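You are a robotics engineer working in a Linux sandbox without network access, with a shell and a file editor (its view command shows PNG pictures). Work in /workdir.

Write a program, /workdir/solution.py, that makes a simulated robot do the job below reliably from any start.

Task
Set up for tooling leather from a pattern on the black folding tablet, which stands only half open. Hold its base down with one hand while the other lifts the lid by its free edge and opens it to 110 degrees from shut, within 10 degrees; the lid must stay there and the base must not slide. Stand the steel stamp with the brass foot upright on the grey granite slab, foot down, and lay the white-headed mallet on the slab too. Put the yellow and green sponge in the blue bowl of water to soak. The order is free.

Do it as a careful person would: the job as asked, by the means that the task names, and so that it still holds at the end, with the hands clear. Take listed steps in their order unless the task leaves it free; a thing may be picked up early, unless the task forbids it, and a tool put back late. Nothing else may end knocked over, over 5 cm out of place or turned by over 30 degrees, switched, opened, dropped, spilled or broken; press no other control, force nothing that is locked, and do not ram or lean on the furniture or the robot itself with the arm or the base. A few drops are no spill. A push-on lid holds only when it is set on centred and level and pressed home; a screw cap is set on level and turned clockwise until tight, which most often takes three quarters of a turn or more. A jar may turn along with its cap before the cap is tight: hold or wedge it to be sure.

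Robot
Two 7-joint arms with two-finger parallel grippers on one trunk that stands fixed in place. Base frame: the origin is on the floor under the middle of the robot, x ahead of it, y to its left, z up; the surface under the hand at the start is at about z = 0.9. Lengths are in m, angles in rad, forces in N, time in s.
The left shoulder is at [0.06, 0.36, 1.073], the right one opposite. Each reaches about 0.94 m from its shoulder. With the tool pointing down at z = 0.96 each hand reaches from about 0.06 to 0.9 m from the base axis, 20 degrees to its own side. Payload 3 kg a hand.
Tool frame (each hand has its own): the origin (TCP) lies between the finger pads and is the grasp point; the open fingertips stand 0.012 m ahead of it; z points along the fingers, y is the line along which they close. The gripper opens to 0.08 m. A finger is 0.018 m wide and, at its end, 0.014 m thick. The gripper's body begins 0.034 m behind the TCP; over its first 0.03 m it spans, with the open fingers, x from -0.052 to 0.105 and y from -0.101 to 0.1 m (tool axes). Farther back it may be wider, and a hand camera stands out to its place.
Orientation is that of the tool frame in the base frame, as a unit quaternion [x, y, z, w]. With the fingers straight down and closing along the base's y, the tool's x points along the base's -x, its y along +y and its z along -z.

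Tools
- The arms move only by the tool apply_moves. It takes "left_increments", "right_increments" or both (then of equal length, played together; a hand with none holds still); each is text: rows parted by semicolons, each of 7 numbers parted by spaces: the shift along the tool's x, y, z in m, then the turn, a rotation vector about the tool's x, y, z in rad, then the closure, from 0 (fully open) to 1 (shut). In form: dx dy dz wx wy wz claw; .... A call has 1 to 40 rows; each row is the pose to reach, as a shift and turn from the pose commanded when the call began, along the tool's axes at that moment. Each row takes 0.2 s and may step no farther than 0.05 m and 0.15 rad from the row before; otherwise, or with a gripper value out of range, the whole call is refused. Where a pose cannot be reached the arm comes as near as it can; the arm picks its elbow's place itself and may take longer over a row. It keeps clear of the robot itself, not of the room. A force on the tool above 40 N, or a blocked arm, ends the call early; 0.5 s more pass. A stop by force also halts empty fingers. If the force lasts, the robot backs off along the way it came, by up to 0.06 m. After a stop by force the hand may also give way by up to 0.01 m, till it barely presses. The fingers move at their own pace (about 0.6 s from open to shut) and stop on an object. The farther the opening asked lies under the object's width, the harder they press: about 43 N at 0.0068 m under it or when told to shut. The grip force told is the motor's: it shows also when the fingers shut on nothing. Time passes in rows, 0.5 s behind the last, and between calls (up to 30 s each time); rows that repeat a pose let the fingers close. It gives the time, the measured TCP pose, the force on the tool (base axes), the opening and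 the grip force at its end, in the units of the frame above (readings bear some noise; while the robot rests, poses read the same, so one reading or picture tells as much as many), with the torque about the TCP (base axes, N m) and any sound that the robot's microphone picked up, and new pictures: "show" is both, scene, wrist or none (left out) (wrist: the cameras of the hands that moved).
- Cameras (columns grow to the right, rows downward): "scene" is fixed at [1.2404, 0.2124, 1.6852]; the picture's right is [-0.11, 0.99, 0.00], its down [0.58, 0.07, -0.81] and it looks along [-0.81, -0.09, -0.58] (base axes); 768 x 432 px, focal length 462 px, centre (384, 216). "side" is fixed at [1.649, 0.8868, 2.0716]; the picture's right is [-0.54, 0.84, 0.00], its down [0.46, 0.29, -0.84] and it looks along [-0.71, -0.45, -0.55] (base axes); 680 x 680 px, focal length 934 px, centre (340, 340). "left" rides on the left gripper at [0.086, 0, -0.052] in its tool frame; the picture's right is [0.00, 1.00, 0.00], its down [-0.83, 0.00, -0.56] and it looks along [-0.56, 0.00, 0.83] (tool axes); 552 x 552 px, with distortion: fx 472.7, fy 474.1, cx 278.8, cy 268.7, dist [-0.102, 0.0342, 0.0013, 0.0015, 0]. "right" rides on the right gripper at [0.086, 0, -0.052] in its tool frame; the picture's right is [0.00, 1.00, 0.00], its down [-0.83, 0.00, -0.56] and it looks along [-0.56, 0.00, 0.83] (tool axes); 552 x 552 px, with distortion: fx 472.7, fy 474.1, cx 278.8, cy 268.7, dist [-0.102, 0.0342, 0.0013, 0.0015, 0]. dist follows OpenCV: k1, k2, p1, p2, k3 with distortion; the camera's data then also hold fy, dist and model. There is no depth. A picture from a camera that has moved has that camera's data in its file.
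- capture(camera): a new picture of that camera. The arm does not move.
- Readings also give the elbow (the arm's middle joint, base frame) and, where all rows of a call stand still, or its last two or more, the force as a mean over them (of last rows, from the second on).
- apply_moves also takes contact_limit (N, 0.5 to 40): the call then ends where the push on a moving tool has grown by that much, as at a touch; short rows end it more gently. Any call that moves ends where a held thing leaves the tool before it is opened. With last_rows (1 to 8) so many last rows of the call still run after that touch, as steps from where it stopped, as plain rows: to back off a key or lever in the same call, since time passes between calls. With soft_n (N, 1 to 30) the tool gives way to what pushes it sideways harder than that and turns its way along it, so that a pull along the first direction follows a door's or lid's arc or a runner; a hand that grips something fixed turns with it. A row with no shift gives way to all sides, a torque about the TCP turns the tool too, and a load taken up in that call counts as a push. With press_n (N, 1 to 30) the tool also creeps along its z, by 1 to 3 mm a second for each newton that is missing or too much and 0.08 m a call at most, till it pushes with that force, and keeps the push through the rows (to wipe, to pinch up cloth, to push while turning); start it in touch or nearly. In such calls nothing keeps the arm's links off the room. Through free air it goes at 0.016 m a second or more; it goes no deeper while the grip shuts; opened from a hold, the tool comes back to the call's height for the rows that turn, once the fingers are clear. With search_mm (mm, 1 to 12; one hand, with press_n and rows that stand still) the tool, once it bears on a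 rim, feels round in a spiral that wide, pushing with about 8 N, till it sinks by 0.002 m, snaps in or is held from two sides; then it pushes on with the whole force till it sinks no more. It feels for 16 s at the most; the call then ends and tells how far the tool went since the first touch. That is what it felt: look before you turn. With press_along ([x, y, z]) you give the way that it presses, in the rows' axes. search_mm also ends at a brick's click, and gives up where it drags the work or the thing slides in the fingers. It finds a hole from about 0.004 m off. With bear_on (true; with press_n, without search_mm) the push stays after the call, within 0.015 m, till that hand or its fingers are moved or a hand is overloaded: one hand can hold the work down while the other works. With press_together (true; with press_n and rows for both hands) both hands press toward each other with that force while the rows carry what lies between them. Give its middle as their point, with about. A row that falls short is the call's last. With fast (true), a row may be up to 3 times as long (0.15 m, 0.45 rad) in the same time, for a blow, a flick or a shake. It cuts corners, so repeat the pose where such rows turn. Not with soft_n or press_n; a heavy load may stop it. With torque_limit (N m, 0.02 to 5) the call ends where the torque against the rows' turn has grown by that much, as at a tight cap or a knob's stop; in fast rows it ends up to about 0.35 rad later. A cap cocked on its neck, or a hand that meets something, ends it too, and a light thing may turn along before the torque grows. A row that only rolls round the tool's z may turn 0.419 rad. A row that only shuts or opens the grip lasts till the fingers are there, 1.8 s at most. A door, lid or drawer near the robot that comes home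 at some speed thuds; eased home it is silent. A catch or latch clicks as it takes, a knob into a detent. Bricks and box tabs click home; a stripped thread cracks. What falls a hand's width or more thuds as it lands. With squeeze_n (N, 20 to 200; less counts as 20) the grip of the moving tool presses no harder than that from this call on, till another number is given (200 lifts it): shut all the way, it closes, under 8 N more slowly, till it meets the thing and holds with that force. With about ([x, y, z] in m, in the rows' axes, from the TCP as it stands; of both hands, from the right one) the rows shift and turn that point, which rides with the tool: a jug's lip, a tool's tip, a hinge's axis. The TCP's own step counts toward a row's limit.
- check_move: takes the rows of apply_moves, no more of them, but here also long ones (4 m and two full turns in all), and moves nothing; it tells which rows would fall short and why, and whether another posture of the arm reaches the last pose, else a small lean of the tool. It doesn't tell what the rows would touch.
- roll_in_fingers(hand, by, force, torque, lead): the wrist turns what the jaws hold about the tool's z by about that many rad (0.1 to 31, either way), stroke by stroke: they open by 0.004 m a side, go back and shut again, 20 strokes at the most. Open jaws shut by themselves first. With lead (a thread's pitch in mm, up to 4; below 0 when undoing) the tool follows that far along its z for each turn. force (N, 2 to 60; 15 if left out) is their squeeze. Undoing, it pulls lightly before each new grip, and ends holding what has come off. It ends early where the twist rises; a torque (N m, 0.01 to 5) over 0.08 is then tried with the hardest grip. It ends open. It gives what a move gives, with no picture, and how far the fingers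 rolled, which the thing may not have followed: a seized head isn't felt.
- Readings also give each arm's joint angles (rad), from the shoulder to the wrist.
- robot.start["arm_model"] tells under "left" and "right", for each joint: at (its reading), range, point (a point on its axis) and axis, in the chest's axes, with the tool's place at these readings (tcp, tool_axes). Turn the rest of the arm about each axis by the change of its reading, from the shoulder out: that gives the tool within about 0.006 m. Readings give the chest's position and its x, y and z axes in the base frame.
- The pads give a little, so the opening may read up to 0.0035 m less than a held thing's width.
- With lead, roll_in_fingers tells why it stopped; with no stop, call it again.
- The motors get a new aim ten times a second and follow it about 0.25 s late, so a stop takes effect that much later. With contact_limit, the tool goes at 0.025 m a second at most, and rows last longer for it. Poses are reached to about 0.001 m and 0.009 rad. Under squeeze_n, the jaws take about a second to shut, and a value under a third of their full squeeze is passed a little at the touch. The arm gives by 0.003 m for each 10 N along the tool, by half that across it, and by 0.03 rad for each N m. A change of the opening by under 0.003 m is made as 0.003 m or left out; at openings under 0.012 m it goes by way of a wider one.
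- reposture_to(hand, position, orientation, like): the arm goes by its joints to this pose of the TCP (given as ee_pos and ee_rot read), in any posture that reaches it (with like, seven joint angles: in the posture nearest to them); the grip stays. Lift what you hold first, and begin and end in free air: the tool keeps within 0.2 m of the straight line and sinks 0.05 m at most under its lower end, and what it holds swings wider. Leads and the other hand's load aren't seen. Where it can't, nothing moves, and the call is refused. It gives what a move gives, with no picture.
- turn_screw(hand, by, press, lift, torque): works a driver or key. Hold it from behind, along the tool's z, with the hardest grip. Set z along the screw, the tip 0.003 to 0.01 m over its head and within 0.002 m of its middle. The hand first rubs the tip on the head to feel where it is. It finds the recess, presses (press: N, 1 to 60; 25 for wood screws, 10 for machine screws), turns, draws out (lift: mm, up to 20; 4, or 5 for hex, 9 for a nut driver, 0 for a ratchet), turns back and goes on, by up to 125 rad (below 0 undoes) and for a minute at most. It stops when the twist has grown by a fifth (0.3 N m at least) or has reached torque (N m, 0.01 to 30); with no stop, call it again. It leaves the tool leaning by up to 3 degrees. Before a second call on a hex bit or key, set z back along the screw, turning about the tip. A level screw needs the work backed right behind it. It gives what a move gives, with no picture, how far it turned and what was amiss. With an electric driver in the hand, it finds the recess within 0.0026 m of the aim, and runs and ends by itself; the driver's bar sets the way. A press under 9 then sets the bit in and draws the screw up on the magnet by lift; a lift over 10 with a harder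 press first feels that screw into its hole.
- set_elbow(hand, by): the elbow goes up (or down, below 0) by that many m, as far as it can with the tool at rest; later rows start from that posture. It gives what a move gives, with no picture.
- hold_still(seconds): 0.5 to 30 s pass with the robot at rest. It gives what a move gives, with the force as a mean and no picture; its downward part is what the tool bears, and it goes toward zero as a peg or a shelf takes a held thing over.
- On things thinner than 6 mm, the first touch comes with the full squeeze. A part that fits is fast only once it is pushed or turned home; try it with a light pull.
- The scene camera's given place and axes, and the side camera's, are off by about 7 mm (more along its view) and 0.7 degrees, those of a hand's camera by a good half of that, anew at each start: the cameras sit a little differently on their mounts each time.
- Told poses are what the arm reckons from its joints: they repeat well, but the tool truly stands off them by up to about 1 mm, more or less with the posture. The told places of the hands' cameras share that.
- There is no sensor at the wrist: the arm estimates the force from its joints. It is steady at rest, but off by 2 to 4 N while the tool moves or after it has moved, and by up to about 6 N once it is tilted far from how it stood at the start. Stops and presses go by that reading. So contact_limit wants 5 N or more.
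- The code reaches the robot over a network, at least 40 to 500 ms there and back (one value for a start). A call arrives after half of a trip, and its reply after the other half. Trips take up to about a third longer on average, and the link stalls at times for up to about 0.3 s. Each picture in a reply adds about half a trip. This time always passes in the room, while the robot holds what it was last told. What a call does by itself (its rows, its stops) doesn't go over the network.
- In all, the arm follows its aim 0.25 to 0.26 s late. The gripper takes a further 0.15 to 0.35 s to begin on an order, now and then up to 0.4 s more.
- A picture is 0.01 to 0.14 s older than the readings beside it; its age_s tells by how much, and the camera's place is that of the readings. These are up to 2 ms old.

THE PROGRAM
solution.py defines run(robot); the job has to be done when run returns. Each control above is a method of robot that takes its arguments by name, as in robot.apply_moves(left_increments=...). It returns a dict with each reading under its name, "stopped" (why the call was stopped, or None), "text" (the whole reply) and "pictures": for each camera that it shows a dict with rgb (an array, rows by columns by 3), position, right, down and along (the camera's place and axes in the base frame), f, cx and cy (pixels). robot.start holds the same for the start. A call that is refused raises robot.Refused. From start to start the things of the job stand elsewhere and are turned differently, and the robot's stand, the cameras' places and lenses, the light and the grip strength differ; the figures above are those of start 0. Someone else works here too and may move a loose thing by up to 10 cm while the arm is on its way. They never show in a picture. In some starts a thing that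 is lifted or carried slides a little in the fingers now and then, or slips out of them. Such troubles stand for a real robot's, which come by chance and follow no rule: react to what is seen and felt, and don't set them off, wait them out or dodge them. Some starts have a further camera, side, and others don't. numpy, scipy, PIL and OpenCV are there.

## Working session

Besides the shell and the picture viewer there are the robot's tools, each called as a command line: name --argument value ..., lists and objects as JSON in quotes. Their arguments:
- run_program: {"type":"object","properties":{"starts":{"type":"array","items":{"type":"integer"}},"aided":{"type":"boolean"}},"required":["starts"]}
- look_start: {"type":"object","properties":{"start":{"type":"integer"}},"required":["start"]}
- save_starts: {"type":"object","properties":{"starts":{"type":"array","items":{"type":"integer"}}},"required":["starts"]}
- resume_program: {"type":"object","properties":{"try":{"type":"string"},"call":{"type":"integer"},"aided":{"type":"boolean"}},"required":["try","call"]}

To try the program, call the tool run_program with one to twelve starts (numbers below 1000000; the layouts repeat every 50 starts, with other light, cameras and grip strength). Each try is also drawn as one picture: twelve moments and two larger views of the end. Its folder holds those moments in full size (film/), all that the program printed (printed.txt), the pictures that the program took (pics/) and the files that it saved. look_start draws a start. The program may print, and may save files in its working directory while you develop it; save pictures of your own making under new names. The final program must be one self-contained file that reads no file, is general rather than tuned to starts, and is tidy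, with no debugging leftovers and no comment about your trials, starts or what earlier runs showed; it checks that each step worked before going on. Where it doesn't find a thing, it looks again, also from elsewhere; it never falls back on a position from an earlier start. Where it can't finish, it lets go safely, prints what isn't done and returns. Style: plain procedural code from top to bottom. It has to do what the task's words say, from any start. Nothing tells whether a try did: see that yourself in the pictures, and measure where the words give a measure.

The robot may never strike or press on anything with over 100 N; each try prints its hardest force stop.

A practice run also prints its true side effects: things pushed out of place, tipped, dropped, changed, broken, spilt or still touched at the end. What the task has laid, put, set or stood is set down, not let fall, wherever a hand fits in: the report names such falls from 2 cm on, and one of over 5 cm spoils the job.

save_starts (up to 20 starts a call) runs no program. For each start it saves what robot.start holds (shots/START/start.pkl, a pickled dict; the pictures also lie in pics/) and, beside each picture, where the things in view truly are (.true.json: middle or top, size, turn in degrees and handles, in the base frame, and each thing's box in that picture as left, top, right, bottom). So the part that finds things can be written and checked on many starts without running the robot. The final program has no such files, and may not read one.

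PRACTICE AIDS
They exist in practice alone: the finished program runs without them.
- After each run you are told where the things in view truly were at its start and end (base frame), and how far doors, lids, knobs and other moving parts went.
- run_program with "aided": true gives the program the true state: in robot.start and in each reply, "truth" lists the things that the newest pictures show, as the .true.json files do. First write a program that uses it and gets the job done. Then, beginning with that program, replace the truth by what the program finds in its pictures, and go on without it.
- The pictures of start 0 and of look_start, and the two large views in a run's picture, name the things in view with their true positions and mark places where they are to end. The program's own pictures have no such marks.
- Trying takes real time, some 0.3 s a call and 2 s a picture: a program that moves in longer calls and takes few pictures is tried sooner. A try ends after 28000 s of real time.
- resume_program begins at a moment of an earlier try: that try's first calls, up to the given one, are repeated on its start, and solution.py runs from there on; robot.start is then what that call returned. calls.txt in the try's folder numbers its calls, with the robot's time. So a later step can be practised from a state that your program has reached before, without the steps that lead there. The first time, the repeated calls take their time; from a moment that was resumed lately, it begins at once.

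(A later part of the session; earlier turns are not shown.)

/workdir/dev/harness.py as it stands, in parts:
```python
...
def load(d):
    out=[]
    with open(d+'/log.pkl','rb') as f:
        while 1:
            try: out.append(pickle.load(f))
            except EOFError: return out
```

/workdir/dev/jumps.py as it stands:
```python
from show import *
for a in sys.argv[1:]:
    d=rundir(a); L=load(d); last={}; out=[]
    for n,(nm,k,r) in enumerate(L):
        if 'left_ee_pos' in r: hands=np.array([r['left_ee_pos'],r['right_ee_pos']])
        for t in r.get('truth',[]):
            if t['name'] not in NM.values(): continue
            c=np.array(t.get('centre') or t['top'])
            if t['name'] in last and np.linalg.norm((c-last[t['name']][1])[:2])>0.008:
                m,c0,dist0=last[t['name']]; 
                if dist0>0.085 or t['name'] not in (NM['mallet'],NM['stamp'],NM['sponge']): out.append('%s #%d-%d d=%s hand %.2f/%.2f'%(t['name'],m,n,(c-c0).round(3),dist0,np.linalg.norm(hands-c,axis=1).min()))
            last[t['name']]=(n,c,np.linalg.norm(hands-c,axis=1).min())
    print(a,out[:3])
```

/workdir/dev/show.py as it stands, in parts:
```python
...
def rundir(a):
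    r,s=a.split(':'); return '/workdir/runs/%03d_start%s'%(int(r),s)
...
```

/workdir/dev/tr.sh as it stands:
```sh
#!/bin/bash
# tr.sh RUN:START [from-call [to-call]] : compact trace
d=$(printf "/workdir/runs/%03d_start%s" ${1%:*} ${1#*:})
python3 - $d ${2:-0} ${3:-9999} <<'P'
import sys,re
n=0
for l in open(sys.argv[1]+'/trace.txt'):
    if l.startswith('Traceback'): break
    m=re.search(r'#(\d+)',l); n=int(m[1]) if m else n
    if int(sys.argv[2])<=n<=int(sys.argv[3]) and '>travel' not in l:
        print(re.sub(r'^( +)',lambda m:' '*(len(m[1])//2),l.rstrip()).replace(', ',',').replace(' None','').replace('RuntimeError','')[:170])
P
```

run_program --starts '[35,36,37,38,39,40,41,42]' --aided true

```text
start 35: the program ran to its end; ended at 468 s after 241 calls; force stops 0; side effects: none; picture: runs/017_start35/film.png
truly, at the start (base frame, m): keyboard tablet middle [0.4, -0.1, 0.913], turned -90.0 degrees; tablet lid middle [0.359, -0.1, 1.02], turned to 59.8 degrees (shut 0.0, open 126.0); rosette stamp middle [0.487, 0.153, 0.949], turned 82.0 degrees; granite tooling slab top [0.655, 0.275, 0.94], turned -90.0 degrees; tooling mallet middle [0.589, -0.169, 0.919], turned -85.0 degrees; casing sponge middle [0.454, -0.597, 0.916]; casing bowl middle [0.357, 0.496, 0.929], turned 46.0 degrees; function key middle [0.46, -0.205, 0.913], slid to -0.0 (shut 0.0, open 0.002); control key middle [0.46, -0.188, 0.913], slid to -0.0 (shut 0.0, open 0.002); shift key middle [0.442, -0.197, 0.913], slid to -0.0 (shut 0.0, open 0.002); caps key middle [0.424, -0.201, 0.913], slid to -0.0 (shut 0.0, open 0.002); alt key middle [0.46, -0.171, 0.913], slid to -0.0 (shut 0.0, open 0.002); z key middle [0.442, -0.171, 0.913], slid to -0.0 (shut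 0.0, open 0.002); tab key middle [0.406, -0.204, 0.913], slid to -0.0 (shut 0.0, open 0.002); a key middle [0.424, -0.179, 0.913], slid to -0.0 (shut 0.0, open 0.002); command key middle [0.46, -0.152, 0.913], slid to -0.0 (shut 0.0, open 0.002)
truly, at the end (base frame, m): keyboard tablet middle [0.4, -0.1, 0.913], turned -90.0 degrees; tablet lid middle [0.262, -0.1, 1.029], turned to 110.4 degrees (shut 0.0, open 126.0); rosette stamp middle [0.587, 0.323, 0.989], turned 116.0 degrees; granite tooling slab top [0.655, 0.275, 0.94], turned -90.0 degrees; tooling mallet middle [0.714, 0.28, 0.959], turned -99.0 degrees; casing sponge middle [0.357, 0.495, 0.942]; casing bowl middle [0.357, 0.496, 0.929], turned 46.0 degrees; crystal stopper middle [0.782, -0.572, 1.107], turned -47.0 degrees
truly, parts that move: tablet lid turns from 0 (shut) to 126 (open) degrees: 59.8 at the start, 59.5 to 110.4 on the way, 110.4 at the end; function key slides from 0 (shut) to 2 (open) mm: -0 at the start, -0 to -0 on the way, -0 at the end; control key slides from 0 (shut) to 2 (open) mm: -0 at the start, -0 to -0 on the way, -0 at the end; shift key slides from 0 (shut) to 2 (open) mm: -0 at the start, -0 to -0 on the way, -0 at the end; caps key slides from 0 (shut) to 2 (open) mm: -0 at the start, -0 to -0 on the way, -0 at the end; alt key slides from 0 (shut) to 2 (open) mm: -0 at the start, -0 to -0 on the way, -0 at the end; z key slides from 0 (shut) to 2 (open) mm: -0 at the start, -0 to -0 on the way, -0 at the end; tab key slides from 0 (shut) to 2 (open) mm: -0 at the start, -0 to -0 on the way, -0 at the end
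the mallet is no longer where it was

start 36: the program ran to its end; ended at 436 s after 222 calls; force stops 0; side effects: none; picture: runs/017_start36/film.png
truly, at the start (base frame, m): keyboard tablet middle [0.36, 0.028, 0.913], turned -84.0 degrees; tablet lid middle [0.319, 0.023, 1.02], turned to 59.8 degrees (shut 0.0, open 126.0); rosette stamp middle [0.477, 0.389, 0.949], turned -5.0 degrees; granite tooling slab top [0.655, 0.375, 0.94], turned -90.0 degrees; tooling mallet middle [0.593, -0.022, 0.919], turned -90.0 degrees; casing sponge middle [0.339, -0.484, 0.916]; casing bowl middle [0.378, 0.499, 0.929], turned 169.0 degrees; function key middle [0.431, -0.07, 0.913], slid to -0.0 (shut 0.0, open 0.002); control key middle [0.429, -0.053, 0.913], slid to -0.0 (shut 0.0, open 0.002); alt key middle [0.428, -0.036, 0.913], slid to -0.0 (shut 0.0, open 0.002); command key middle [0.426, -0.017, 0.913], slid to -0.0 (shut 0.0, open 0.002); shift key middle [0.412, -0.063, 0.913], slid to -0.0 (shut 0.0, open 0.002); z key middle [0.41, -0.038, 0.913], slid to -0.0 (shut 0.0, open 0.002); x key middle [0.408, -0.021, 0.913], slid to -0.0 (shut 0.0, open 0.002); caps key middle [0.395, -0.07, 0.913], slid to -0.0 (shut 0.0, open 0.002); a key middle [0.392, -0.048, 0.913], slid to -0.0 (shut 0.0, open 0.002)
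truly, at the end (base frame, m): keyboard tablet middle [0.361, 0.027, 0.913], turned -84.0 degrees; tablet lid middle [0.223, 0.012, 1.028], turned to 110.6 degrees (shut 0.0, open 126.0); rosette stamp middle [0.587, 0.374, 0.989], turned -8.0 degrees; granite tooling slab top [0.655, 0.375, 0.94], turned -90.0 degrees; tooling mallet middle [0.712, 0.38, 0.959], turned -100.0 degrees; casing sponge middle [0.378, 0.498, 0.943]; casing bowl middle [0.378, 0.499, 0.929], turned 169.0 degrees; crystal stopper middle [0.782, -0.472, 1.107], turned -47.0 degrees
truly, parts that move: tablet lid turns from 0 (shut) to 126 (open) degrees: 59.8 at the start, 59.6 to 110.6 on the way, 110.6 at the end; function key slides from 0 (shut) to 2 (open) mm: -0 at the start, -0 to -0 on the way, -0 at the end; control key slides from 0 (shut) to 2 (open) mm: -0 at the start, -0 to -0 on the way, -0 at the end; alt key slides from 0 (shut) to 2 (open) mm: -0 at the start, -0 to -0 on the way, -0 at the end; command key slides from 0 (shut) to 2 (open) mm: -0 at the start, -0 to -0 on the way, -0 at the end; shift key slides from 0 (shut) to 2 (open) mm: -0 at the start, -0 to -0 on the way, -0 at the end; z key slides from 0 (shut) to 2 (open) mm: -0 at the start, -0 to -0 on the way, -0 at the end; x key slides from 0 (shut) to 2 (open) mm: -0 at the start, -0 to -0 on the way, -0 at the end

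start 37: the program ran to its end; ended at 419 s after 221 calls; force stops 0; side effects: none; picture: runs/017_start37/film.png
truly, at the start (base frame, m): keyboard tablet middle [0.324, -0.147, 0.913], turned -96.0 degrees; tablet lid middle [0.283, -0.143, 1.02], turned to 59.8 degrees (shut 0.0, open 126.0); rosette stamp middle [0.389, 0.248, 0.949], turned -171.0 degrees; granite tooling slab top [0.605, 0.275, 0.94], turned -90.0 degrees; tooling mallet middle [0.641, -0.139, 0.919], turned 93.0 degrees; casing sponge middle [0.435, -0.466, 0.916]; casing bowl middle [0.347, 0.381, 0.929], turned 23.0 degrees; space key middle [0.384, -0.152, 0.913], slid to -0.0 (shut 0.0, open 0.002); option key middle [0.39, -0.101, 0.913], slid to -0.0 (shut 0.0, open 0.002); backward arrow key middle [0.391, -0.084, 0.913], slid to -0.0 (shut 0.0, open 0.002); n key middle [0.367, -0.136, 0.913], slid to -0.0 (shut 0.0, open 0.002); m key middle [0.369, -0.119, 0.913], slid to -0.0 (shut 0.0, open 0.002); b key middle [0.366, -0.153, 0.913], slid to -0.0 (shut 0.0, open 0.002); comma key middle [0.371, -0.102, 0.913], slid to -0.0 (shut 0.0, open 0.002); v key middle [0.364, -0.171, 0.913], slid to -0.0 (shut 0.0, open 0.002); command key middle [0.378, -0.205, 0.913], slid to -0.0 (shut 0.0, open 0.002)
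truly, at the end (base frame, m): keyboard tablet middle [0.324, -0.147, 0.913], turned -96.0 degrees; tablet lid middle [0.186, -0.133, 1.028], turned to 110.7 degrees (shut 0.0, open 126.0); rosette stamp middle [0.539, 0.172, 0.989], turned -169.0 degrees; granite tooling slab top [0.605, 0.275, 0.94], turned -90.0 degrees; tooling mallet middle [0.662, 0.268, 0.959], turned 100.0 degrees; casing sponge middle [0.347, 0.381, 0.942]; casing bowl middle [0.347, 0.381, 0.929], turned 23.0 degrees; crystal stopper middle [0.732, -0.572, 1.107], turned -47.0 degrees
truly, parts that move: tablet lid turns from 0 (shut) to 126 (open) degrees: 59.8 at the start, 59.5 to 110.7 on the way, 110.7 at the end; space key slides from 0 (shut) to 2 (open) mm: -0 at the start, -0 to -0 on the way, -0 at the end; option key slides from 0 (shut) to 2 (open) mm: -0 at the start, -0 to -0 on the way, -0 at the end; backward arrow key slides from 0 (shut) to 2 (open) mm: -0 at the start, -0 to -0 on the way, -0 at the end; n key slides from 0 (shut) to 2 (open) mm: -0 at the start, -0 to -0 on the way, -0 at the end; m key slides from 0 (shut) to 2 (open) mm: -0 at the start, -0 to -0 on the way, -0 at the end; b key slides from 0 (shut) to 2 (open) mm: -0 at the start, -0 to -0 on the way, -0 at the end; comma key slides from 0 (shut) to 2 (open) mm: -0 at the start, -0 to -0 on the way, -0 at the end
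the mallet slipped from the fingers

start 38: the program ran to its end; ended at 527 s after 241 calls; force stops 0; side effects: none; picture: runs/017_start38/film.png
truly, at the start (base frame, m): keyboard tablet middle [0.459, -0.119, 0.913], turned -88.0 degrees; tablet lid middle [0.418, -0.121, 1.02], turned to 59.8 degrees (shut 0.0, open 126.0); rosette stamp middle [0.46, 0.081, 0.949], turned -109.0 degrees; granite tooling slab top [0.705, 0.325, 0.94], turned -90.0 degrees; tooling mallet middle [0.653, -0.071, 0.919], turned 92.0 degrees; casing sponge middle [0.472, -0.378, 0.916]; casing bowl middle [0.49, 0.451, 0.929], turned 153.0 degrees; shift key middle [0.505, -0.214, 0.913], slid to -0.0 (shut 0.0, open 0.002); control key middle [0.523, -0.205, 0.913], slid to -0.0 (shut 0.0, open 0.002); function key middle [0.523, -0.222, 0.913], slid to -0.0 (shut 0.0, open 0.002); caps key middle [0.487, -0.219, 0.913], slid to -0.0 (shut 0.0, open 0.002); z key middle [0.504, -0.188, 0.913], slid to -0.0 (shut 0.0, open 0.002); alt key middle [0.522, -0.187, 0.913], slid to -0.0 (shut 0.0, open 0.002); a key middle [0.486, -0.197, 0.913], slid to -0.0 (shut 0.0, open 0.002); s key middle [0.485, -0.18, 0.913], slid to -0.0 (shut 0.0, open 0.002); x key middle [0.503, -0.171, 0.913], slid to -0.0 (shut 0.0, open 0.002)
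truly, at the end (base frame, m): keyboard tablet middle [0.453, -0.118, 0.913], turned -87.0 degrees; tablet lid middle [0.316, -0.127, 1.029], turned to 109.8 degrees (shut 0.0, open 126.0); rosette stamp middle [0.637, 0.222, 0.989], turned -103.0 degrees; granite tooling slab top [0.705, 0.325, 0.94], turned -90.0 degrees; tooling mallet middle [0.762, 0.32, 0.959], turned 100.0 degrees; casing sponge middle [0.489, 0.451, 0.942]; casing bowl middle [0.49, 0.451, 0.929], turned 153.0 degrees
truly, parts that move: tablet lid turns from 0 (shut) to 126 (open) degrees: 59.8 at the start, 56.7 to 109.8 on the way, 109.8 at the end; shift key slides from 0 (shut) to 2 (open) mm: -0 at the start, -0 to -0 on the way, -0 at the end; control key slides from 0 (shut) to 2 (open) mm: -0 at the start, -0 to -0 on the way, -0 at the end; function key slides from 0 (shut) to 2 (open) mm: -0 at the start, -0 to -0 on the way, -0 at the end; caps key slides from 0 (shut) to 2 (open) mm: -0 at the start, -0 to -0 on the way, -0 at the end; z key slides from 0 (shut) to 2 (open) mm: -0 at the start, -0 to -0 on the way, -0 at the end; alt key slides from 0 (shut) to 2 (open) mm: -0 at the start, -0 to -0 on the way, -0 at the end; a key slides from 0 (shut) to 2 (open) mm: -0 at the start, -0 to -0 on the way, -0 at the end
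the tablet is no longer where it was

start 39: the program ran to its end; ended at 514 s after 275 calls; force stops 0; side effects: none; picture: runs/017_start39/film.png
truly, at the start (base frame, m): keyboard tablet middle [0.436, -0.082, 0.913], turned 91.0 degrees; tablet lid middle [0.477, -0.081, 1.02], turned to 59.8 degrees (shut 0.0, open 126.0); rosette stamp middle [0.529, 0.375, 0.949], turned -138.0 degrees; granite tooling slab top [0.705, 0.275, 0.94], turned -90.0 degrees; tooling mallet middle [0.736, -0.204, 0.919], turned -89.0 degrees; casing sponge middle [0.534, -0.323, 0.916]; casing bowl middle [0.392, 0.5, 0.929], turned -180.0 degrees; equals key middle [0.45, -0.166, 0.913], slid to -0.0 (shut 0.0, open 0.002); minus key middle [0.45, -0.149, 0.913], slid to -0.0 (shut 0.0, open 0.002); delete key middle [0.451, -0.185, 0.913], slid to -0.0 (shut 0.0, open 0.002); open bracket key middle [0.432, -0.17, 0.913], slid to -0.0 (shut 0.0, open 0.002); p key middle [0.432, -0.152, 0.913], slid to -0.0 (shut 0.0, open 0.002); close bracket key middle [0.433, -0.187, 0.913], slid to -0.0 (shut 0.0, open 0.002); zero key middle [0.45, -0.131, 0.913], slid to -0.0 (shut 0.0, open 0.002); o key middle [0.432, -0.135, 0.913], slid to -0.0 (shut 0.0, open 0.002); semicolon key middle [0.414, -0.158, 0.913], slid to -0.0 (shut 0.0, open 0.002)
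truly, at the end (base frame, m): keyboard tablet middle [0.442, -0.079, 0.913], turned 91.0 degrees; tablet lid middle [0.577, -0.075, 1.03], turned to 108.7 degrees (shut 0.0, open 126.0); rosette stamp middle [0.64, 0.276, 0.989], turned -131.0 degrees; granite tooling slab top [0.705, 0.275, 0.94], turned -90.0 degrees; tooling mallet middle [0.763, 0.278, 0.959], turned -100.0 degrees; casing sponge middle [0.391, 0.5, 0.944]; casing bowl middle [0.392, 0.5, 0.929], turned -180.0 degrees
truly, parts that move: tablet lid turns from 0 (shut) to 126 (open) degrees: 59.8 at the start, 56.9 to 108.7 on the way, 108.7 at the end; equals key slides from 0 (shut) to 2 (open) mm: -0 at the start, -0 to -0 on the way, -0 at the end; minus key slides from 0 (shut) to 2 (open) mm: -0 at the start, -0 to -0 on the way, -0 at the end; delete key slides from 0 (shut) to 2 (open) mm: -0 at the start, -0 to -0 on the way, -0 at the end; open bracket key slides from 0 (shut) to 2 (open) mm: -0 at the start, -0 to -0 on the way, -0 at the end; p key slides from 0 (shut) to 2 (open) mm: -0 at the start, -0 to -0 on the way, -0 at the end; close bracket key slides from 0 (shut) to 2 (open) mm: -0 at the start, -0 to -0 on the way, -0 at the end; zero key slides from 0 (shut) to 2 (open) mm: -0 at the start, -0 to -0 on the way, -0 at the end
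the mallet is no longer where it was

start 40: the program ran to its end; ended at 424 s after 192 calls; force stops 0; side effects: none; picture: runs/017_start40/film.png
truly, at the start (base frame, m): keyboard tablet middle [0.367, -0.059, 0.913], turned -98.0 degrees; tablet lid middle [0.326, -0.053, 1.02], turned to 59.8 degrees (shut 0.0, open 126.0); rosette stamp middle [0.511, 0.222, 0.949], turned -118.0 degrees; granite tooling slab top [0.655, 0.325, 0.94], turned -90.0 degrees; tooling mallet middle [0.681, -0.109, 0.919], turned -112.0 degrees; casing sponge middle [0.402, -0.368, 0.916]; casing bowl middle [0.342, 0.464, 0.929], turned -27.0 degrees; granite tooling slab middle [0.655, 0.325, 0.92], turned -90.0 degrees; function key middle [0.412, -0.171, 0.913], slid to -0.0 (shut 0.0, open 0.002); control key middle [0.415, -0.154, 0.913], slid to -0.0 (shut 0.0, open 0.002); alt key middle [0.417, -0.137, 0.913], slid to -0.0 (shut 0.0, open 0.002); shift key middle [0.395, -0.16, 0.913], slid to -0.0 (shut 0.0, open 0.002); command key middle [0.42, -0.119, 0.913], slid to -0.0 (shut 0.0, open 0.002); z key middle [0.399, -0.135, 0.913], slid to -0.0 (shut 0.0, open 0.002); felt buffing block middle [0.625, 0.115, 0.916], turned -15.0 degrees; x key middle [0.401, -0.118, 0.913], slid to -0.0 (shut 0.0, open 0.002)
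truly, at the end (base frame, m): keyboard tablet middle [0.367, -0.059, 0.913], turned -98.0 degrees; tablet lid middle [0.23, -0.041, 1.029], turned to 110.2 degrees (shut 0.0, open 126.0); rosette stamp middle [0.588, 0.325, 0.989], turned -79.0 degrees; granite tooling slab top [0.655, 0.325, 0.94], turned -90.0 degrees; tooling mallet middle [0.714, 0.328, 0.959], turned -100.0 degrees; casing sponge middle [0.342, 0.464, 0.942]; casing bowl middle [0.342, 0.464, 0.929], turned -27.0 degrees; crystal stopper middle [0.782, -0.522, 1.107], turned -47.0 degrees
truly, parts that move: tablet lid turns from 0 (shut) to 126 (open) degrees: 59.8 at the start, 59.6 to 110.2 on the way, 110.2 at the end; function key slides from 0 (shut) to 2 (open) mm: -0 at the start, -0 to -0 on the way, -0 at the end; control key slides from 0 (shut) to 2 (open) mm: -0 at the start, -0 to -0 on the way, -0 at the end; alt key slides from 0 (shut) to 2 (open) mm: -0 at the start, -0 to -0 on the way, -0 at the end; shift key slides from 0 (shut) to 2 (open) mm: -0 at the start, -0 to -0 on the way, -0 at the end; command key slides from 0 (shut) to 2 (open) mm: -0 at the start, -0 to -0 on the way, -0 at the end; z key slides from 0 (shut) to 2 (open) mm: -0 at the start, -0 to -0 on the way, -0 at the end; x key slides from 0 (shut) to 2 (open) mm: -0 at the start, -0 to -0 on the way, -0 at the end

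start 41: the program ran to its end; ended at 414 s after 196 calls; force stops 0; side effects: none; picture: runs/017_start41/film.png
truly, at the start (base frame, m): keyboard tablet middle [0.444, -0.174, 0.913], turned 97.0 degrees; tablet lid middle [0.485, -0.169, 1.02], turned to 59.8 degrees (shut 0.0, open 126.0); rosette stamp middle [0.456, 0.134, 0.949], turned 57.0 degrees; granite tooling slab top [0.705, 0.225, 0.94], turned -90.0 degrees; tooling mallet middle [0.664, -0.24, 0.919], turned -78.0 degrees; casing sponge middle [0.376, -0.412, 0.916]; casing bowl middle [0.472, 0.345, 0.929], turned -139.0 degrees; granite tooling slab middle [0.705, 0.225, 0.92], turned -90.0 degrees; felt buffing block middle [0.675, 0.015, 0.916], turned -15.0 degrees; escape key middle [0.46, -0.066, 0.913], slid to -0.0 (shut 0.0, open 0.002); one key middle [0.444, -0.068, 0.913], slid to -0.0 (shut 0.0, open 0.002)
truly, at the end (base frame, m): keyboard tablet middle [0.444, -0.174, 0.913], turned 97.0 degrees; tablet lid middle [0.581, -0.157, 1.029], turned to 109.9 degrees (shut 0.0, open 126.0); rosette stamp middle [0.769, 0.222, 0.989], turned 89.0 degrees; granite tooling slab top [0.705, 0.225, 0.94], turned -90.0 degrees; tooling mallet middle [0.646, 0.223, 0.959], turned -80.0 degrees; casing sponge middle [0.472, 0.346, 0.942]; casing bowl middle [0.472, 0.345, 0.929], turned -139.0 degrees
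truly, parts that move: tablet lid turns from 0 (shut) to 126 (open) degrees: 59.8 at the start, 59.7 to 109.9 on the way, 109.9 at the end; escape key slides from 0 (shut) to 2 (open) mm: -0 at the start, -0 to -0 on the way, -0 at the end; one key slides from 0 (shut) to 2 (open) mm: -0 at the start, -0 to -0 on the way, -0 at the end; copy key slides from 0 (shut) to 2 (open) mm: -0 at the start, -0 to -0 on the way, -0 at the end; find key slides from 0 (shut) to 2 (open) mm: -0 at the start, -0 to -0 on the way, -0 at the end; paste key slides from 0 (shut) to 2 (open) mm: -0 at the start, -0 to -0 on the way, -0 at the end; bright key slides from 0 (shut) to 2 (open) mm: -0 at the start, -0 to -0 on the way, -0 at the end; back key slides from 0 (shut) to 2 (open) mm: -0 at the start, -0 to -0 on the way, -0 at the end

start 42: the program ran to its end; ended at 258 s after 130 calls; force stops 0; side effects: none; picture: runs/017_start42/film.png
truly, at the start (base frame, m): keyboard tablet middle [0.368, -0.153, 0.913], turned -82.0 degrees; tablet lid middle [0.327, -0.159, 1.02], turned to 59.8 degrees (shut 0.0, open 126.0); rosette stamp middle [0.513, 0.158, 0.949], turned 10.0 degrees; granite tooling slab top [0.655, 0.175, 0.94], turned -90.0 degrees; tooling mallet middle [0.636, -0.279, 0.919], turned -70.0 degrees; casing sponge middle [0.368, -0.439, 0.916]; casing bowl middle [0.39, 0.417, 0.929], turned -100.0 degrees
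truly, at the end (base frame, m): keyboard tablet middle [0.368, -0.153, 0.913], turned -82.0 degrees; tablet lid middle [0.327, -0.159, 1.02], turned to 59.8 degrees (shut 0.0, open 126.0); rosette stamp middle [0.587, 0.174, 0.989], turned 22.0 degrees; granite tooling slab top [0.655, 0.175, 0.94], turned -90.0 degrees; tooling mallet middle [0.694, 0.175, 0.959], turned -100.0 degrees; casing sponge middle [0.399, 0.151, 0.916]; casing bowl middle [0.39, 0.417, 0.929], turned -100.0 degrees; forward arrow key middle [0.413, -0.041, 0.913], slid to -0.0 (shut 0.0, open 0.002); slash key middle [0.395, -0.045, 0.913], slid to -0.0 (shut 0.0, open 0.002); close bracket key middle [0.359, -0.049, 0.913], slid to -0.0 (shut 0.0, open 0.002); enter key middle [0.378, -0.052, 0.913], slid to -0.0 (shut 0.0, open 0.002); down arrow key middle [0.415, -0.058, 0.913], slid to -0.0 (shut 0.0, open 0.002); delete key middle [0.341, -0.053, 0.913], slid to -0.0 (shut 0.0, open 0.002); up arrow key middle [0.398, -0.064, 0.913], slid to -0.0 (shut 0.0, open 0.002); lock key middle [0.325, -0.054, 0.913], slid to -0.0 (shut 0.0, open 0.002); open bracket key middle [0.361, -0.066, 0.913], slid to -0.0 (shut 0.0, open 0.002)
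truly, parts that move: tablet lid turns from 0 (shut) to 126 (open) degrees: 59.8 at the start, 59.8 to 59.8 on the way, 59.8 at the end; space key slides from 0 (shut) to 2 (open) mm: -0 at the start, -0 to -0 on the way, -0 at the end; option key slides from 0 (shut) to 2 (open) mm: -0 at the start, -0 to -0 on the way, -0 at the end; command key slides from 0 (shut) to 2 (open) mm: -0 at the start, -0 to -0 on the way, -0 at the end; backward arrow key slides from 0 (shut) to 2 (open) mm: -0 at the start, -0 to -0 on the way, -0 at the end; n key slides from 0 (shut) to 2 (open) mm: -0 at the start, -0 to -0 on the way, -0 at the end; b key slides from 0 (shut) to 2 (open) mm: -0 at the start, -0 to -0 on the way, -0 at the end; m key slides from 0 (shut) to 2 (open) mm: -0 at the start, -0 to -0 on the way, -0 at the end
the right hand has no clear way
the right hand has no clear way
the right hand has no clear way
the right hand has no clear way
the right hand has no clear way
the right hand has no clear way
the right hand has no clear way
the right hand has no clear way
the right hand has no clear way
the right hand has no clear way
the right hand has no clear way
the right hand has no clear way
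the right hand has no clear way
the right hand has no clear way
the right hand has no clear way
the right hand has no clear way
the right hand has no clear way
the right hand has no clear way
the right hand has no clear way
the right hand has no clear way
the right hand has no clear way
the right hand has no clear way
the right hand has no clear way
the right hand has no clear way
the right hand has no clear way
the right hand has no clear way
the right hand has no clear way
the right hand has no clear way
the right hand has no clear way
the right hand has no clear way
the right hand has no clear way
the right hand has no clear way
the right hand has no clear way
the right hand has no clear way
the right hand has no clear way
Not done: the sponge is not in the bowl
Not done: the tablet is not open to 110 degrees
```

```bash
cd /workdir/dev; cat ev.sh; python jumps.py 17:35 17:37 17:38 17:39 | cut -c1-500; for s in 38 39; do echo == $s; grep -n "open_lid" -B1 -A26 ../runs/017_start$s/trace.txt | cut -c1-210 | head -64; done
```

```text
#!/bin/bash
# ev.sh RUN:START [from to]: only the outline of a trace
/workdir/dev/tr.sh $@ | grep -v "<follow\|seen_in\|set_opening\|>look_in\|get_clear\|>pick\|close_on\|>let_go\|<carry" | cut -c1-135
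17:35 []
17:37 []
17:38 []
17:39 ['tooling mallet #67-68 d=[-0.065 -0.072 -0.01 ] hand 0.40/0.10']
== 38
154-<plan_opening #160 [2.5374,right,P[0.222, -0.04, 0.0][69.3, -69.3, -69.3],P[0.0933, 0.1016, 0.0278][39.5, -147.5, 20.5]]  
155:>open_lid #160 t=349.3  [right,P[0.222, -0.04, 0.0][69.3, -69.3, -69.3],P[0.0933, 0.1016, 0.0278][39.5, -147.5, 20.5]]
156-  >travel #160 t=349.3  left [0.572, 0.012, 0.988, -0.384, 0.356, 0.561]
157-    <follow #162 None l [0.5718, 0.0118, 0.9899] F[-0.1, 2.5, 1.8] w0.0 g17.2 
158-  >travel #162 t=359.0  right [0.503, -0.157, 1.165, -0.02, 0.527, 1.608]
159-    <follow #163 None r [0.5029, -0.1568, 1.1656] F[-0.9, 0.3, 1.2] w0.0504 g0.0 
160-  <refine #167 <tablet 0.92 P[0.4521, -0.1181, 0.9][0.0, 0.0, 3.8] L57.5>  
161:!open_lid RuntimeError('the tablet is no longer where it was')
162->get_clear #167 t=367.7 
163-  >travel #167 t=367.7  right [0.38, -0.52, 1.3, 0.0, 0.0, -0.0]
164-    <follow #168 None r [0.381, -0.5209, 1.2996] F[0.5, 0.0, 0.5] w0.0504 g0.0 
165-  >travel #168 t=373.0  left [0.38, 0.52, 1.3, -0.0, 0.0, 0.0]
166-    <follow #170 None l [0.3799, 0.5195, 1.3018] F[0.2, 0.6, 1.0] w0.0 g16.2 
167->find_again #170 t=379.4  tablet right
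168-  >travel #170 t=379.4  right [0.35, -0.181, 1.25, 0.0, 0.0, 0.553]
169-    <follow #171 None r [0.3504, -0.1809, 1.2505] F[0.6, 0.3, -0.5] w0.0801 g0.0 
170-  >travel #173 t=384.8  right [0.347, -0.061, 1.25, 0.0, 0.0, -0.494]
171-    <follow #174 None r [0.3467, -0.0609, 1.2494] F[-0.3, 0.9, 0.2] w0.0801 g0.1 
172-  >travel #176 t=390.2  right [0.456, -0.238, 1.25, 0.0, 0.0, 1.6]
173-    <follow #178 None r [0.4557, -0.2383, 1.2497] F[0.5, 1.9, -0.5] w0.0801 g0.1 
174-  <search #180 <tablet 0.97 P[0.453, -0.1181, 0.9][0.0, 0.0, 3.9] L56.9>  
175-  <refine #180 <tablet 0.81 P[0.4521, -0.118, 0.9][0.0, 0.0, 3.9] L48.9>  
176-  <refine #180 <tablet 0.81 P[0.4521, -0.118, 0.9][0.0, 0.0, 3.9] L49.0>  
177-  <refine #180 <tablet 0.81 P[0.4521, -0.118, 0.9][0.0, 0.0, 3.9] L49.1>  
178-  <refine #180 <tablet 0.87 P[0.4526, -0.1181, 0.9][0.0, 0.0, 3.9] L55.6>  
179-  <refine #180 <tablet 0.96 P[0.453, -0.1182, 0.9][0.0, 0.0, 3.8] L56.7>  
180-  <refine #180 <tablet 0.97 P[0.453, -0.1181, 0.9][0.0, 0.0, 3.8] L56.8>  
181-  <refine #180 <tablet 0.97 P[0.453, -0.1181, 0.9][0.0, 0.0, 3.8] L56.8>  
182-  <refine #180 <tablet 0.97 P[0.453, -0.1181, 0.9][0.0, 0.0, 3.8] L56.8>  
183-  <refine #180 <tablet 0.97 P[0.453, -0.1181, 0.9][0.0, 0.0, 3.9] L56.9>  
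184-  <refine #180 <tablet 0.53 P[0.4524, -0.1182, 0.9][0.0, 0.0, 3.9] L67.6>  
185-  <refine #180 <tablet 0.56 P[0.4524, -0.1183, 0.9][0.0, 0.0, 3.9] L76.1>  
186-  <refine #180 <tablet 0.36 P[0.4522, -0.1182, 0.9][0.0, 0.0, 3.9] L85.1>  
187-  <refine #180 <tablet 0.34 P[0.4522, -0.1182, 0.9][0.0, 0.0, 3.9] L90.6>  
--
199-<plan_opening #181 [2.9593,right,P[0.222, -0.08, 0.0][69.3, -69.3, -69.3],P[0.0915, 0.11, 0.0264][-0.0, -150.0, -0.0]]  
200:>open_lid #181 t=405.7  [right,P[0.222, -0.08, 0.0][69.3, -69.3, -69.3],P[0.0915, 0.11, 0.0264][-0.0, -150.0, -0.0]]
201-  >travel #181 t=405.7  left [0.572, 0.0, 0.987, -0.035, 0.522, 0.067]
202-    <follow #183 None l [0.5713, -0.0002, 0.9877] F[2.1, 1.4, 3.1] w0.0 g16.8 
203-  >travel #183 t=412.9  right [0.513, -0.194, 1.157, -0.039, 0.576, 1.638]
204-    <follow #184 None r [0.5134, -0.1949, 1.1566] F[-0.1, 0.9, 1.7] w0.0489 g0.1 
205-  <refine #188 <tablet 0.81 P[0.4529, -0.1181, 0.9][0.0, 0.0, 3.9] L57.6>  
206-  >hold_base #188 t=422.4  left P[0.0915, 0.11, 0.0264][-0.0, -150.0, -0.0]
207-    <follow #189 None l [0.5369, -0.0027, 0.9388] F[1.3, 1.2, 1.8] w0.0 g16.2 
208-    <feel_down #190 True l [0.5369, -0.0023, 0.9256] F[1.0, 1.1, 3.7] w0.0 g16.5 
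209-  >swing_lid #191 t=430.7  right P[0.222, -0.08, 0.0][69.3, -69.3, -69.3]
210-    <follow #192 None r [0.481, -0.1969, 1.1066] F[0.6, 1.5, 0.4] w0.0489 g0.0 
211-    <set_opening #193 0.0114 r [0.4815, -0.1969, 1.1068] F[-1.5, -0.6, 1.9] w0.0114 g18.5 
212-    <set_opening #197 0.0504 r [0.2852, -0.2093, 1.1301] F[1.6, -0.1, 0.3] w0.0504 g0.0 
213-  <follow #198 None r [0.263, -0.2124, 1.1855] F[0.0, 0.9, -0.3] w0.0504 g0.1 
214-  <follow #200 None l [0.5675, -0.0026, 0.9779] F[1.2, 2.0, 2.0] w0.0 g16.6 
215-  <refine #204 <tablet 0.98 P[0.4532, -0.119, 0.9][0.0, 0.0, 3.8] L109.6>  
216->get_clear #204 t=458.1 
217-  >travel #204 t=458.1  right [0.38, -0.52, 1.3, 0.0, 0.0, -0.0]
218-    <follow #205 None r [0.3788, -0.5209, 1.3002] F[0.9, 2.4, 0.8] w0.0504 g0.0 
219-  >travel #206 t=465.9  left [0.38, 0.52, 1.3, -0.0, 0.0, 0.0]
220-    <follow #207 None l [0.379, 0.5209, 1.2988] F[-0.4, 0.6, 1.2] w0.0 g16.6 
221->inspect #207 t=471.3 
222-  <refine #237 <tablet 0.98 P[0.4526, -0.1181, 0.9][0.0, 0.0, 3.5] L109.6>  
223-  <refine #237 <slab 0.87 P[0.7022, 0.3243, 0.9][0.0, 0.0, 89.9]>  
224-  <refine #237 <bowl 0.99 P[0.4893, 0.4504, 0.9][0.0, 0.0, 4.4]>  
225-  <sponge_soaks #237 True  
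226-  <refine #237 <mallet 0.99 P[0.7424, 0.4255, 0.965][2.1, 2.5, -79.9]>  
== 39
212-<plan_opening #212 [1.2238,right,P[0.222, 0.04, 0.0][-69.3, -69.3, 69.3],P[0.0922, -0.1009, 0.0269][-85.7, -148.4, -19.5]]  
213:>open_lid #212 t=397.8  [right,P[0.222, 0.04, 0.0][-69.3, -69.3, 69.3],P[0.0922, -0.1009, 0.0269][-85.7, -148.4, -19.5]]
214-  >travel #212 t=397.8  left [0.341, 0.035, 0.995, -0.262, -0.006, -4.166]
215-    <follow #215 None l [0.3418, 0.0365, 0.994] F[1.9, 0.4, 0.1] w0.0 g11.3 
216-  >travel #215 t=413.2  right [0.394, -0.123, 1.165, 0.012, -0.526, 1.593]
217-    <follow #216 None r [0.3954, -0.123, 1.1657] F[0.6, -0.2, 2.4] w0.049 g0.0 
218-  <refine #220 <tablet 0.96 P[0.4403, -0.0787, 0.9][-0.0, -0.0, -178.7] L56.8>  
219-  >hold_base #220 t=421.0  left P[0.0922, -0.1009, 0.0269][-85.7, -148.4, -19.5]
220-    <follow #221 None l [0.3412, 0.0166, 0.9389] F[1.3, 1.0, 0.2] w0.0 g11.5 
221-    <feel_down #222 True l [0.342, 0.0164, 0.9263] F[0.9, 0.7, 0.9] w0.0 g11.3 
222-  >swing_lid #223 t=427.8  right P[0.222, 0.04, 0.0][-69.3, -69.3, 69.3]
223-    <follow #224 None r [0.4245, -0.1222, 1.1122] F[-0.1, -0.3, 1.4] w0.049 g0.0 
224-    <set_opening #225 0.0115 r [0.4237, -0.122, 1.1125] F[-1.4, -0.3, 1.2] w0.0115 g17.2 
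225-    <set_opening #229 0.0504 r [0.6128, -0.1167, 1.1335] F[0.4, -0.1, -0.1] w0.0504 g0.2 
226-  <follow #231 None r [0.6319, -0.1165, 1.1903] F[1.8, 0.3, 0.9] w0.0504 g0.1 
227-  <follow #233 None l [0.3426, 0.0302, 0.9834] F[1.8, 1.2, -0.7] w0.0 g11.1 
228-  <refine #237 <tablet 0.84 P[0.441, -0.0797, 0.9][-0.0, -0.0, -178.0] L108.7>  
229->get_clear #237 t=452.0 
230-  >travel #237 t=452.0  right [0.38, -0.52, 1.3, 0.0, 0.0, -0.0]
231-    <follow #238 None r [0.3811, -0.5205, 1.3005] F[1.6, 0.6, 1.7] w0.0504 g0.2 
232-  >travel #238 t=456.6  left [0.38, 0.52, 1.3, -0.0, 0.0, 0.0]
233-    <follow #241 None l [0.3804, 0.5201, 1.2994] F[1.3, 1.1, -0.7] w0.0 g11.7 
234->inspect #241 t=468.1 
235-  <refine #271 <tablet 0.93 P[0.4407, -0.0785, 0.9][-0.0, -0.0, -178.6] L109.3>  
236-  <refine #271 <slab 0.80 P[0.7041, 0.274, 0.9][0.0, 0.0, 90.1]>  
237-  <refine #271 <bowl 0.99 P[0.3926, 0.5004, 0.9][0.0, 0.0, -2.6]>  
238-  <sponge_soaks #271 True  
239-  <refine #271 <mallet 0.98 P[0.7465, 0.1721, 0.965][-2.1, 2.5, 80.4]>  
```

```bash
cd /workdir/dev; grep -n "no clear way" -B22 -m1 ../runs/017_start42/trace.txt | cut -c1-210; grep -n "no longer" -B8 -A14 -m1 ../runs/017_start35/trace.txt | cut -c1-200
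```

```text
95-    <seen_in_hand #110 [P[0.0027, 0.0003, 0.0122][-179.6, -0.0, 12.6],0.4983]  
96-  >look_in_hand #111 t=213.0 
97-      <refine #113 <sponge 0.44 P[0.3674, -0.4404, 0.9369][-0.3, 0.0, 7.4]>  
98-    <seen_in_hand #113 [P[0.0027, 0.0005, 0.0166][-179.6, -0.0, 12.6],0.4383]  
99-  >carry #113 t=214.1  [A(100, 4, 4),A(100,)]
100-  <carry #117 P[0.4, 0.15, 0.916][0.0, 0.0, 150.0]  cpu 2.2
101-  >look_in_hand #117 t=236.9 
102-      <refine #119 <sponge 0.60 P[0.3991, 0.1517, 1.0457][-0.4, -0.0, 150.0]>  
103-    <seen_in_hand #119 [P[0.0028, 0.0007, 0.0171][-179.6, 0.0, 12.6],0.5964]  
104-  >set_down #119 t=237.9  P[0.4, 0.15, 0.916][0.0, 0.0, 150.0]
105-    <feel_down #121 False r [0.3995, 0.1502, 0.9311] F[-1.7, -0.7, 5.1] w0.0382 g6.6 
106-    >let_go #121 t=244.7 
107-      <set_opening #122 0.0742 r [0.3993, 0.1505, 0.9301] F[-1.6, -0.4, 2.1] w0.0742 g0.1 
108-      <follow #123 None r [0.3979, 0.1511, 0.9401] F[-1.9, 1.0, -1.0] w0.0742 g0.1 
109-      <set_opening #124 0.0800 r [0.3979, 0.151, 0.94] F[-2.1, 0.9, -1.0] w0.08 g0.1 
110-      <follow #125 None r [0.3923, 0.1544, 0.9902] F[-2.0, 0.1, 0.2] w0.08 g0.1 
111-        <set_opening #126 0.0370 r [0.3923, 0.1544, 0.9902] F[-1.8, -0.1, 0.1] w0.037 g0.1 
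112-        <set_opening #128 0.0800 r [0.3923, 0.1544, 0.9902] F[-1.5, 0.0, -0.1] w0.08 g0.1 
113-      <close_on #128 False  
114-  <refine #130 <sponge 0.88 P[0.3992, 0.1507, 0.916][0.0, 0.0, 149.0]>  
115->get_clear #130 t=257.8 
116-  >travel #130 t=257.8  right [0.38, -0.52, 1.3, 0.0, 0.0, -0.0]
117:  !travel RuntimeError('the right hand has no clear way')
13-<choose_transfer #34 [1.6558,left,P[0.0749, 0.0, 0.002][-169.8, -1.6, 8.8],False]  cpu 3.0
14->transfer #34 t=62.1  mallet [left,P[0.0749, 0.0, 0.002][-169.8, -1.6, 8.8],False]
15-  >pick #34 t=62.1  left mallet P[0.0749, 0.0, 0.002][-169.8, -1.6, 8.8]
16-    >travel #34 t=62.1  left [0.604, -0.188, 1.001, -0.173, 0.157, -1.463]
17-      <follow #36 None l [0.6043, -0.1885, 1.0014] F[0.9, -0.8, 0.5] w0.0501 g0.1 
18-    <refine #38 <mallet 0.70 P[0.5978, -0.2839, 0.925][-2.5, 2.3, 94.8]>  
19-    <follow #39 None l [0.5974, -0.2027, 0.9616] F[0.1, -0.5, 0.9] w0.0501 g0.2 
20-    <refine #41 <mallet 0.43 P[0.5975, -0.2821, 0.925][-2.5, 2.3, 94.7]>  
21:  !pick RuntimeError('the mallet is no longer where it was')
22-!transfer RuntimeError('the mallet is no longer where it was')
23->get_clear #41 t=78.4 
24-  <follow #42 None l [0.6067, -0.1927, 1.0196] F[1.0, -0.6, -1.2] w0.0501 g0.0 
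25-  >travel #42 t=80.6  left [0.38, 0.52, 1.3, -0.0, 0.0, 0.0]
26-    <follow #44 None l [0.3801, 0.5214, 1.3] F[1.5, -0.3, 1.8] w0.0501 g0.0 
27->find_again #44 t=88.8  mallet right
28-  >travel #44 t=88.8  right [0.479, -0.301, 1.25, 0.0, 0.0, 0.141]
29-    <follow #45 None r [0.4781, -0.3001, 1.2503] F[-1.1, 1.9, 1.2] w0.08 g0.2 
30-  >travel #47 t=92.6  right [0.524, -0.189, 1.25, 0.0, 0.0, -0.906]
31-    <follow #48 None r [0.5247, -0.1899, 1.2498] F[-1.3, 0.5, 0.7] w0.08 g0.1 
32-  >travel #50 t=97.1  right [0.553, -0.395, 1.25, 0.0, 0.0, 1.188]
33-    <follow #52 None r [0.5524, -0.3959, 1.2497] F[-1.5, 1.9, -0.7] w0.08 g0.0 
34-  <search #54 <mallet 0.97 P[0.5987, -0.2765, 0.925][-2.5, 2.3, 95.4]>  cpu 2.7
35-  <refine #54 <mallet 0.97 P[0.5986, -0.2764, 0.9255][-3.8, 2.1, 95.2]>  
```

```bash
cd /workdir/dev; cat > lidlog.py <<'E'
from show import *
for a in sys.argv[1:]:
    L=load(rundir(a)); last=None; print('==',a)
    for n,(nm,k,r) in enumerate(L):
        T={t['name']:t for t in r.get('truth') or []}
        if 'keyboard tablet' in T:
            cur=(T['keyboard tablet'].get('centre'),T.get('tablet lid',{}).get('now'))
            if cur!=last and cur[1] is not None: print(n,cur,end='; '); last=cur
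    print()
E
python lidlog.py 17:38 17:39; ./ev.sh 17:39 34 100 | head -60
```

```text
== 17:38
0 ([0.459, -0.119, 0.913], 59.8); 42 ([0.455, -0.118, 0.913], 58.0); 43 ([0.453, -0.118, 0.913], 57.7); 191 ([0.453, -0.118, 0.913], 57.6); 192 ([0.453, -0.118, 0.913], 57.5); 193 ([0.453, -0.118, 0.913], 56.8); 194 ([0.453, -0.118, 0.913], 56.7); 195 ([0.453, -0.118, 0.913], 83.8); 196 ([0.453, -0.118, 0.913], 109.7); 197 ([0.453, -0.118, 0.913], 109.8); 
== 17:39
0 ([0.436, -0.082, 0.913], 59.8); 154 ([0.438, -0.078, 0.913], 57.0); 215 ([0.44, -0.078, 0.913], 57.0); 223 ([0.44, -0.079, 0.913], 57.0); 224 ([0.44, -0.079, 0.913], 56.9); 225 ([0.442, -0.079, 0.913], 58.4); 227 ([0.442, -0.079, 0.913], 83.3); 228 ([0.442, -0.079, 0.913], 108.6); 229 ([0.442, -0.079, 0.913], 108.7); 
<choose_transfer #34 [2.2501,right,P[0.0429,-0.0,0.002][-0.0,177.0,0.0],True]  cpu 3.0
>transfer #34 t=62.1  mallet [right,P[0.0429,-0.0,0.002][-0.0,177.0,0.0],True]
  <refine #37 <mallet 0.96 P[0.7367,-0.3108,0.925][-2.4,2.4,90.5]>
  <refine #40 <mallet 0.80 P[0.7364,-0.3109,0.925][-2.4,2.4,90.3]>
   <refine #45 <mallet 0.28 P[0.7361,-0.3113,0.9274][-2.9,3.3,90.4]>
   <refine #48 <mallet 0.28 P[0.7363,-0.3119,0.9517][-3.0,3.2,90.4]>
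 >carry #48 t=84.0  [A(100,4,4),A(100,)]
   <refine #51 <mallet 0.26 P[0.6687,-0.0602,0.964][-0.9,4.0,30.0]>
 >set_down #51 t=92.6  P[0.67,-0.06,0.925][-0.8,3.0,30.0]
  <feel_down #54 True r [0.7081,-0.0381,0.9296] F[0.5,-0.3,-1.3] w0.0234 g28.8
 <refine #63 <mallet 0.81 P[0.6708,-0.0595,0.925][-0.8,3.0,30.2]>
<choose_transfer #66 [0.1855,left,P[0.0429,0.0,0.002][-0.0,177.0,0.0],False]
>transfer #66 t=117.4  mallet [left,P[0.0429,0.0,0.002][-0.0,177.0,0.0],False]
  <refine #70 <mallet 0.06 P[0.6326,-0.0137,0.925][-0.3,3.0,13.0]>
 !pick ('the mallet is no longer where it was')
!transfer ('the mallet is no longer where it was')
>find_again #72 t=133.2  mallet right
 <search #82 <mallet 0.99 P[0.6034,-0.1256,0.925][-0.7,3.0,26.7]>  cpu 2.9
 <refine #82 <mallet 1.00 P[0.6029,-0.1253,0.9288][0.5,3.8,26.6]>
<choose_transfer #84 [0.1696,left,P[0.0429,0.0,0.002][-0.0,177.0,0.0],False]
>transfer #84 t=158.6  mallet [left,P[0.0429,0.0,0.002][-0.0,177.0,0.0],False]
  <refine #88 <mallet 0.77 P[0.6036,-0.1249,0.925][-0.7,3.0,26.5]>
  <refine #91 <mallet 0.85 P[0.6038,-0.1245,0.925][-0.7,3.0,26.2]>
   <refine #96 <mallet 0.13 P[0.6039,-0.1239,0.9247][-0.6,3.2,26.1]>
   <refine #99 <mallet 0.26 P[0.6032,-0.1243,0.9498][-0.5,3.4,26.1]>
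 >carry #99 t=180.5  [A(46,4,4),A(46,)]
```

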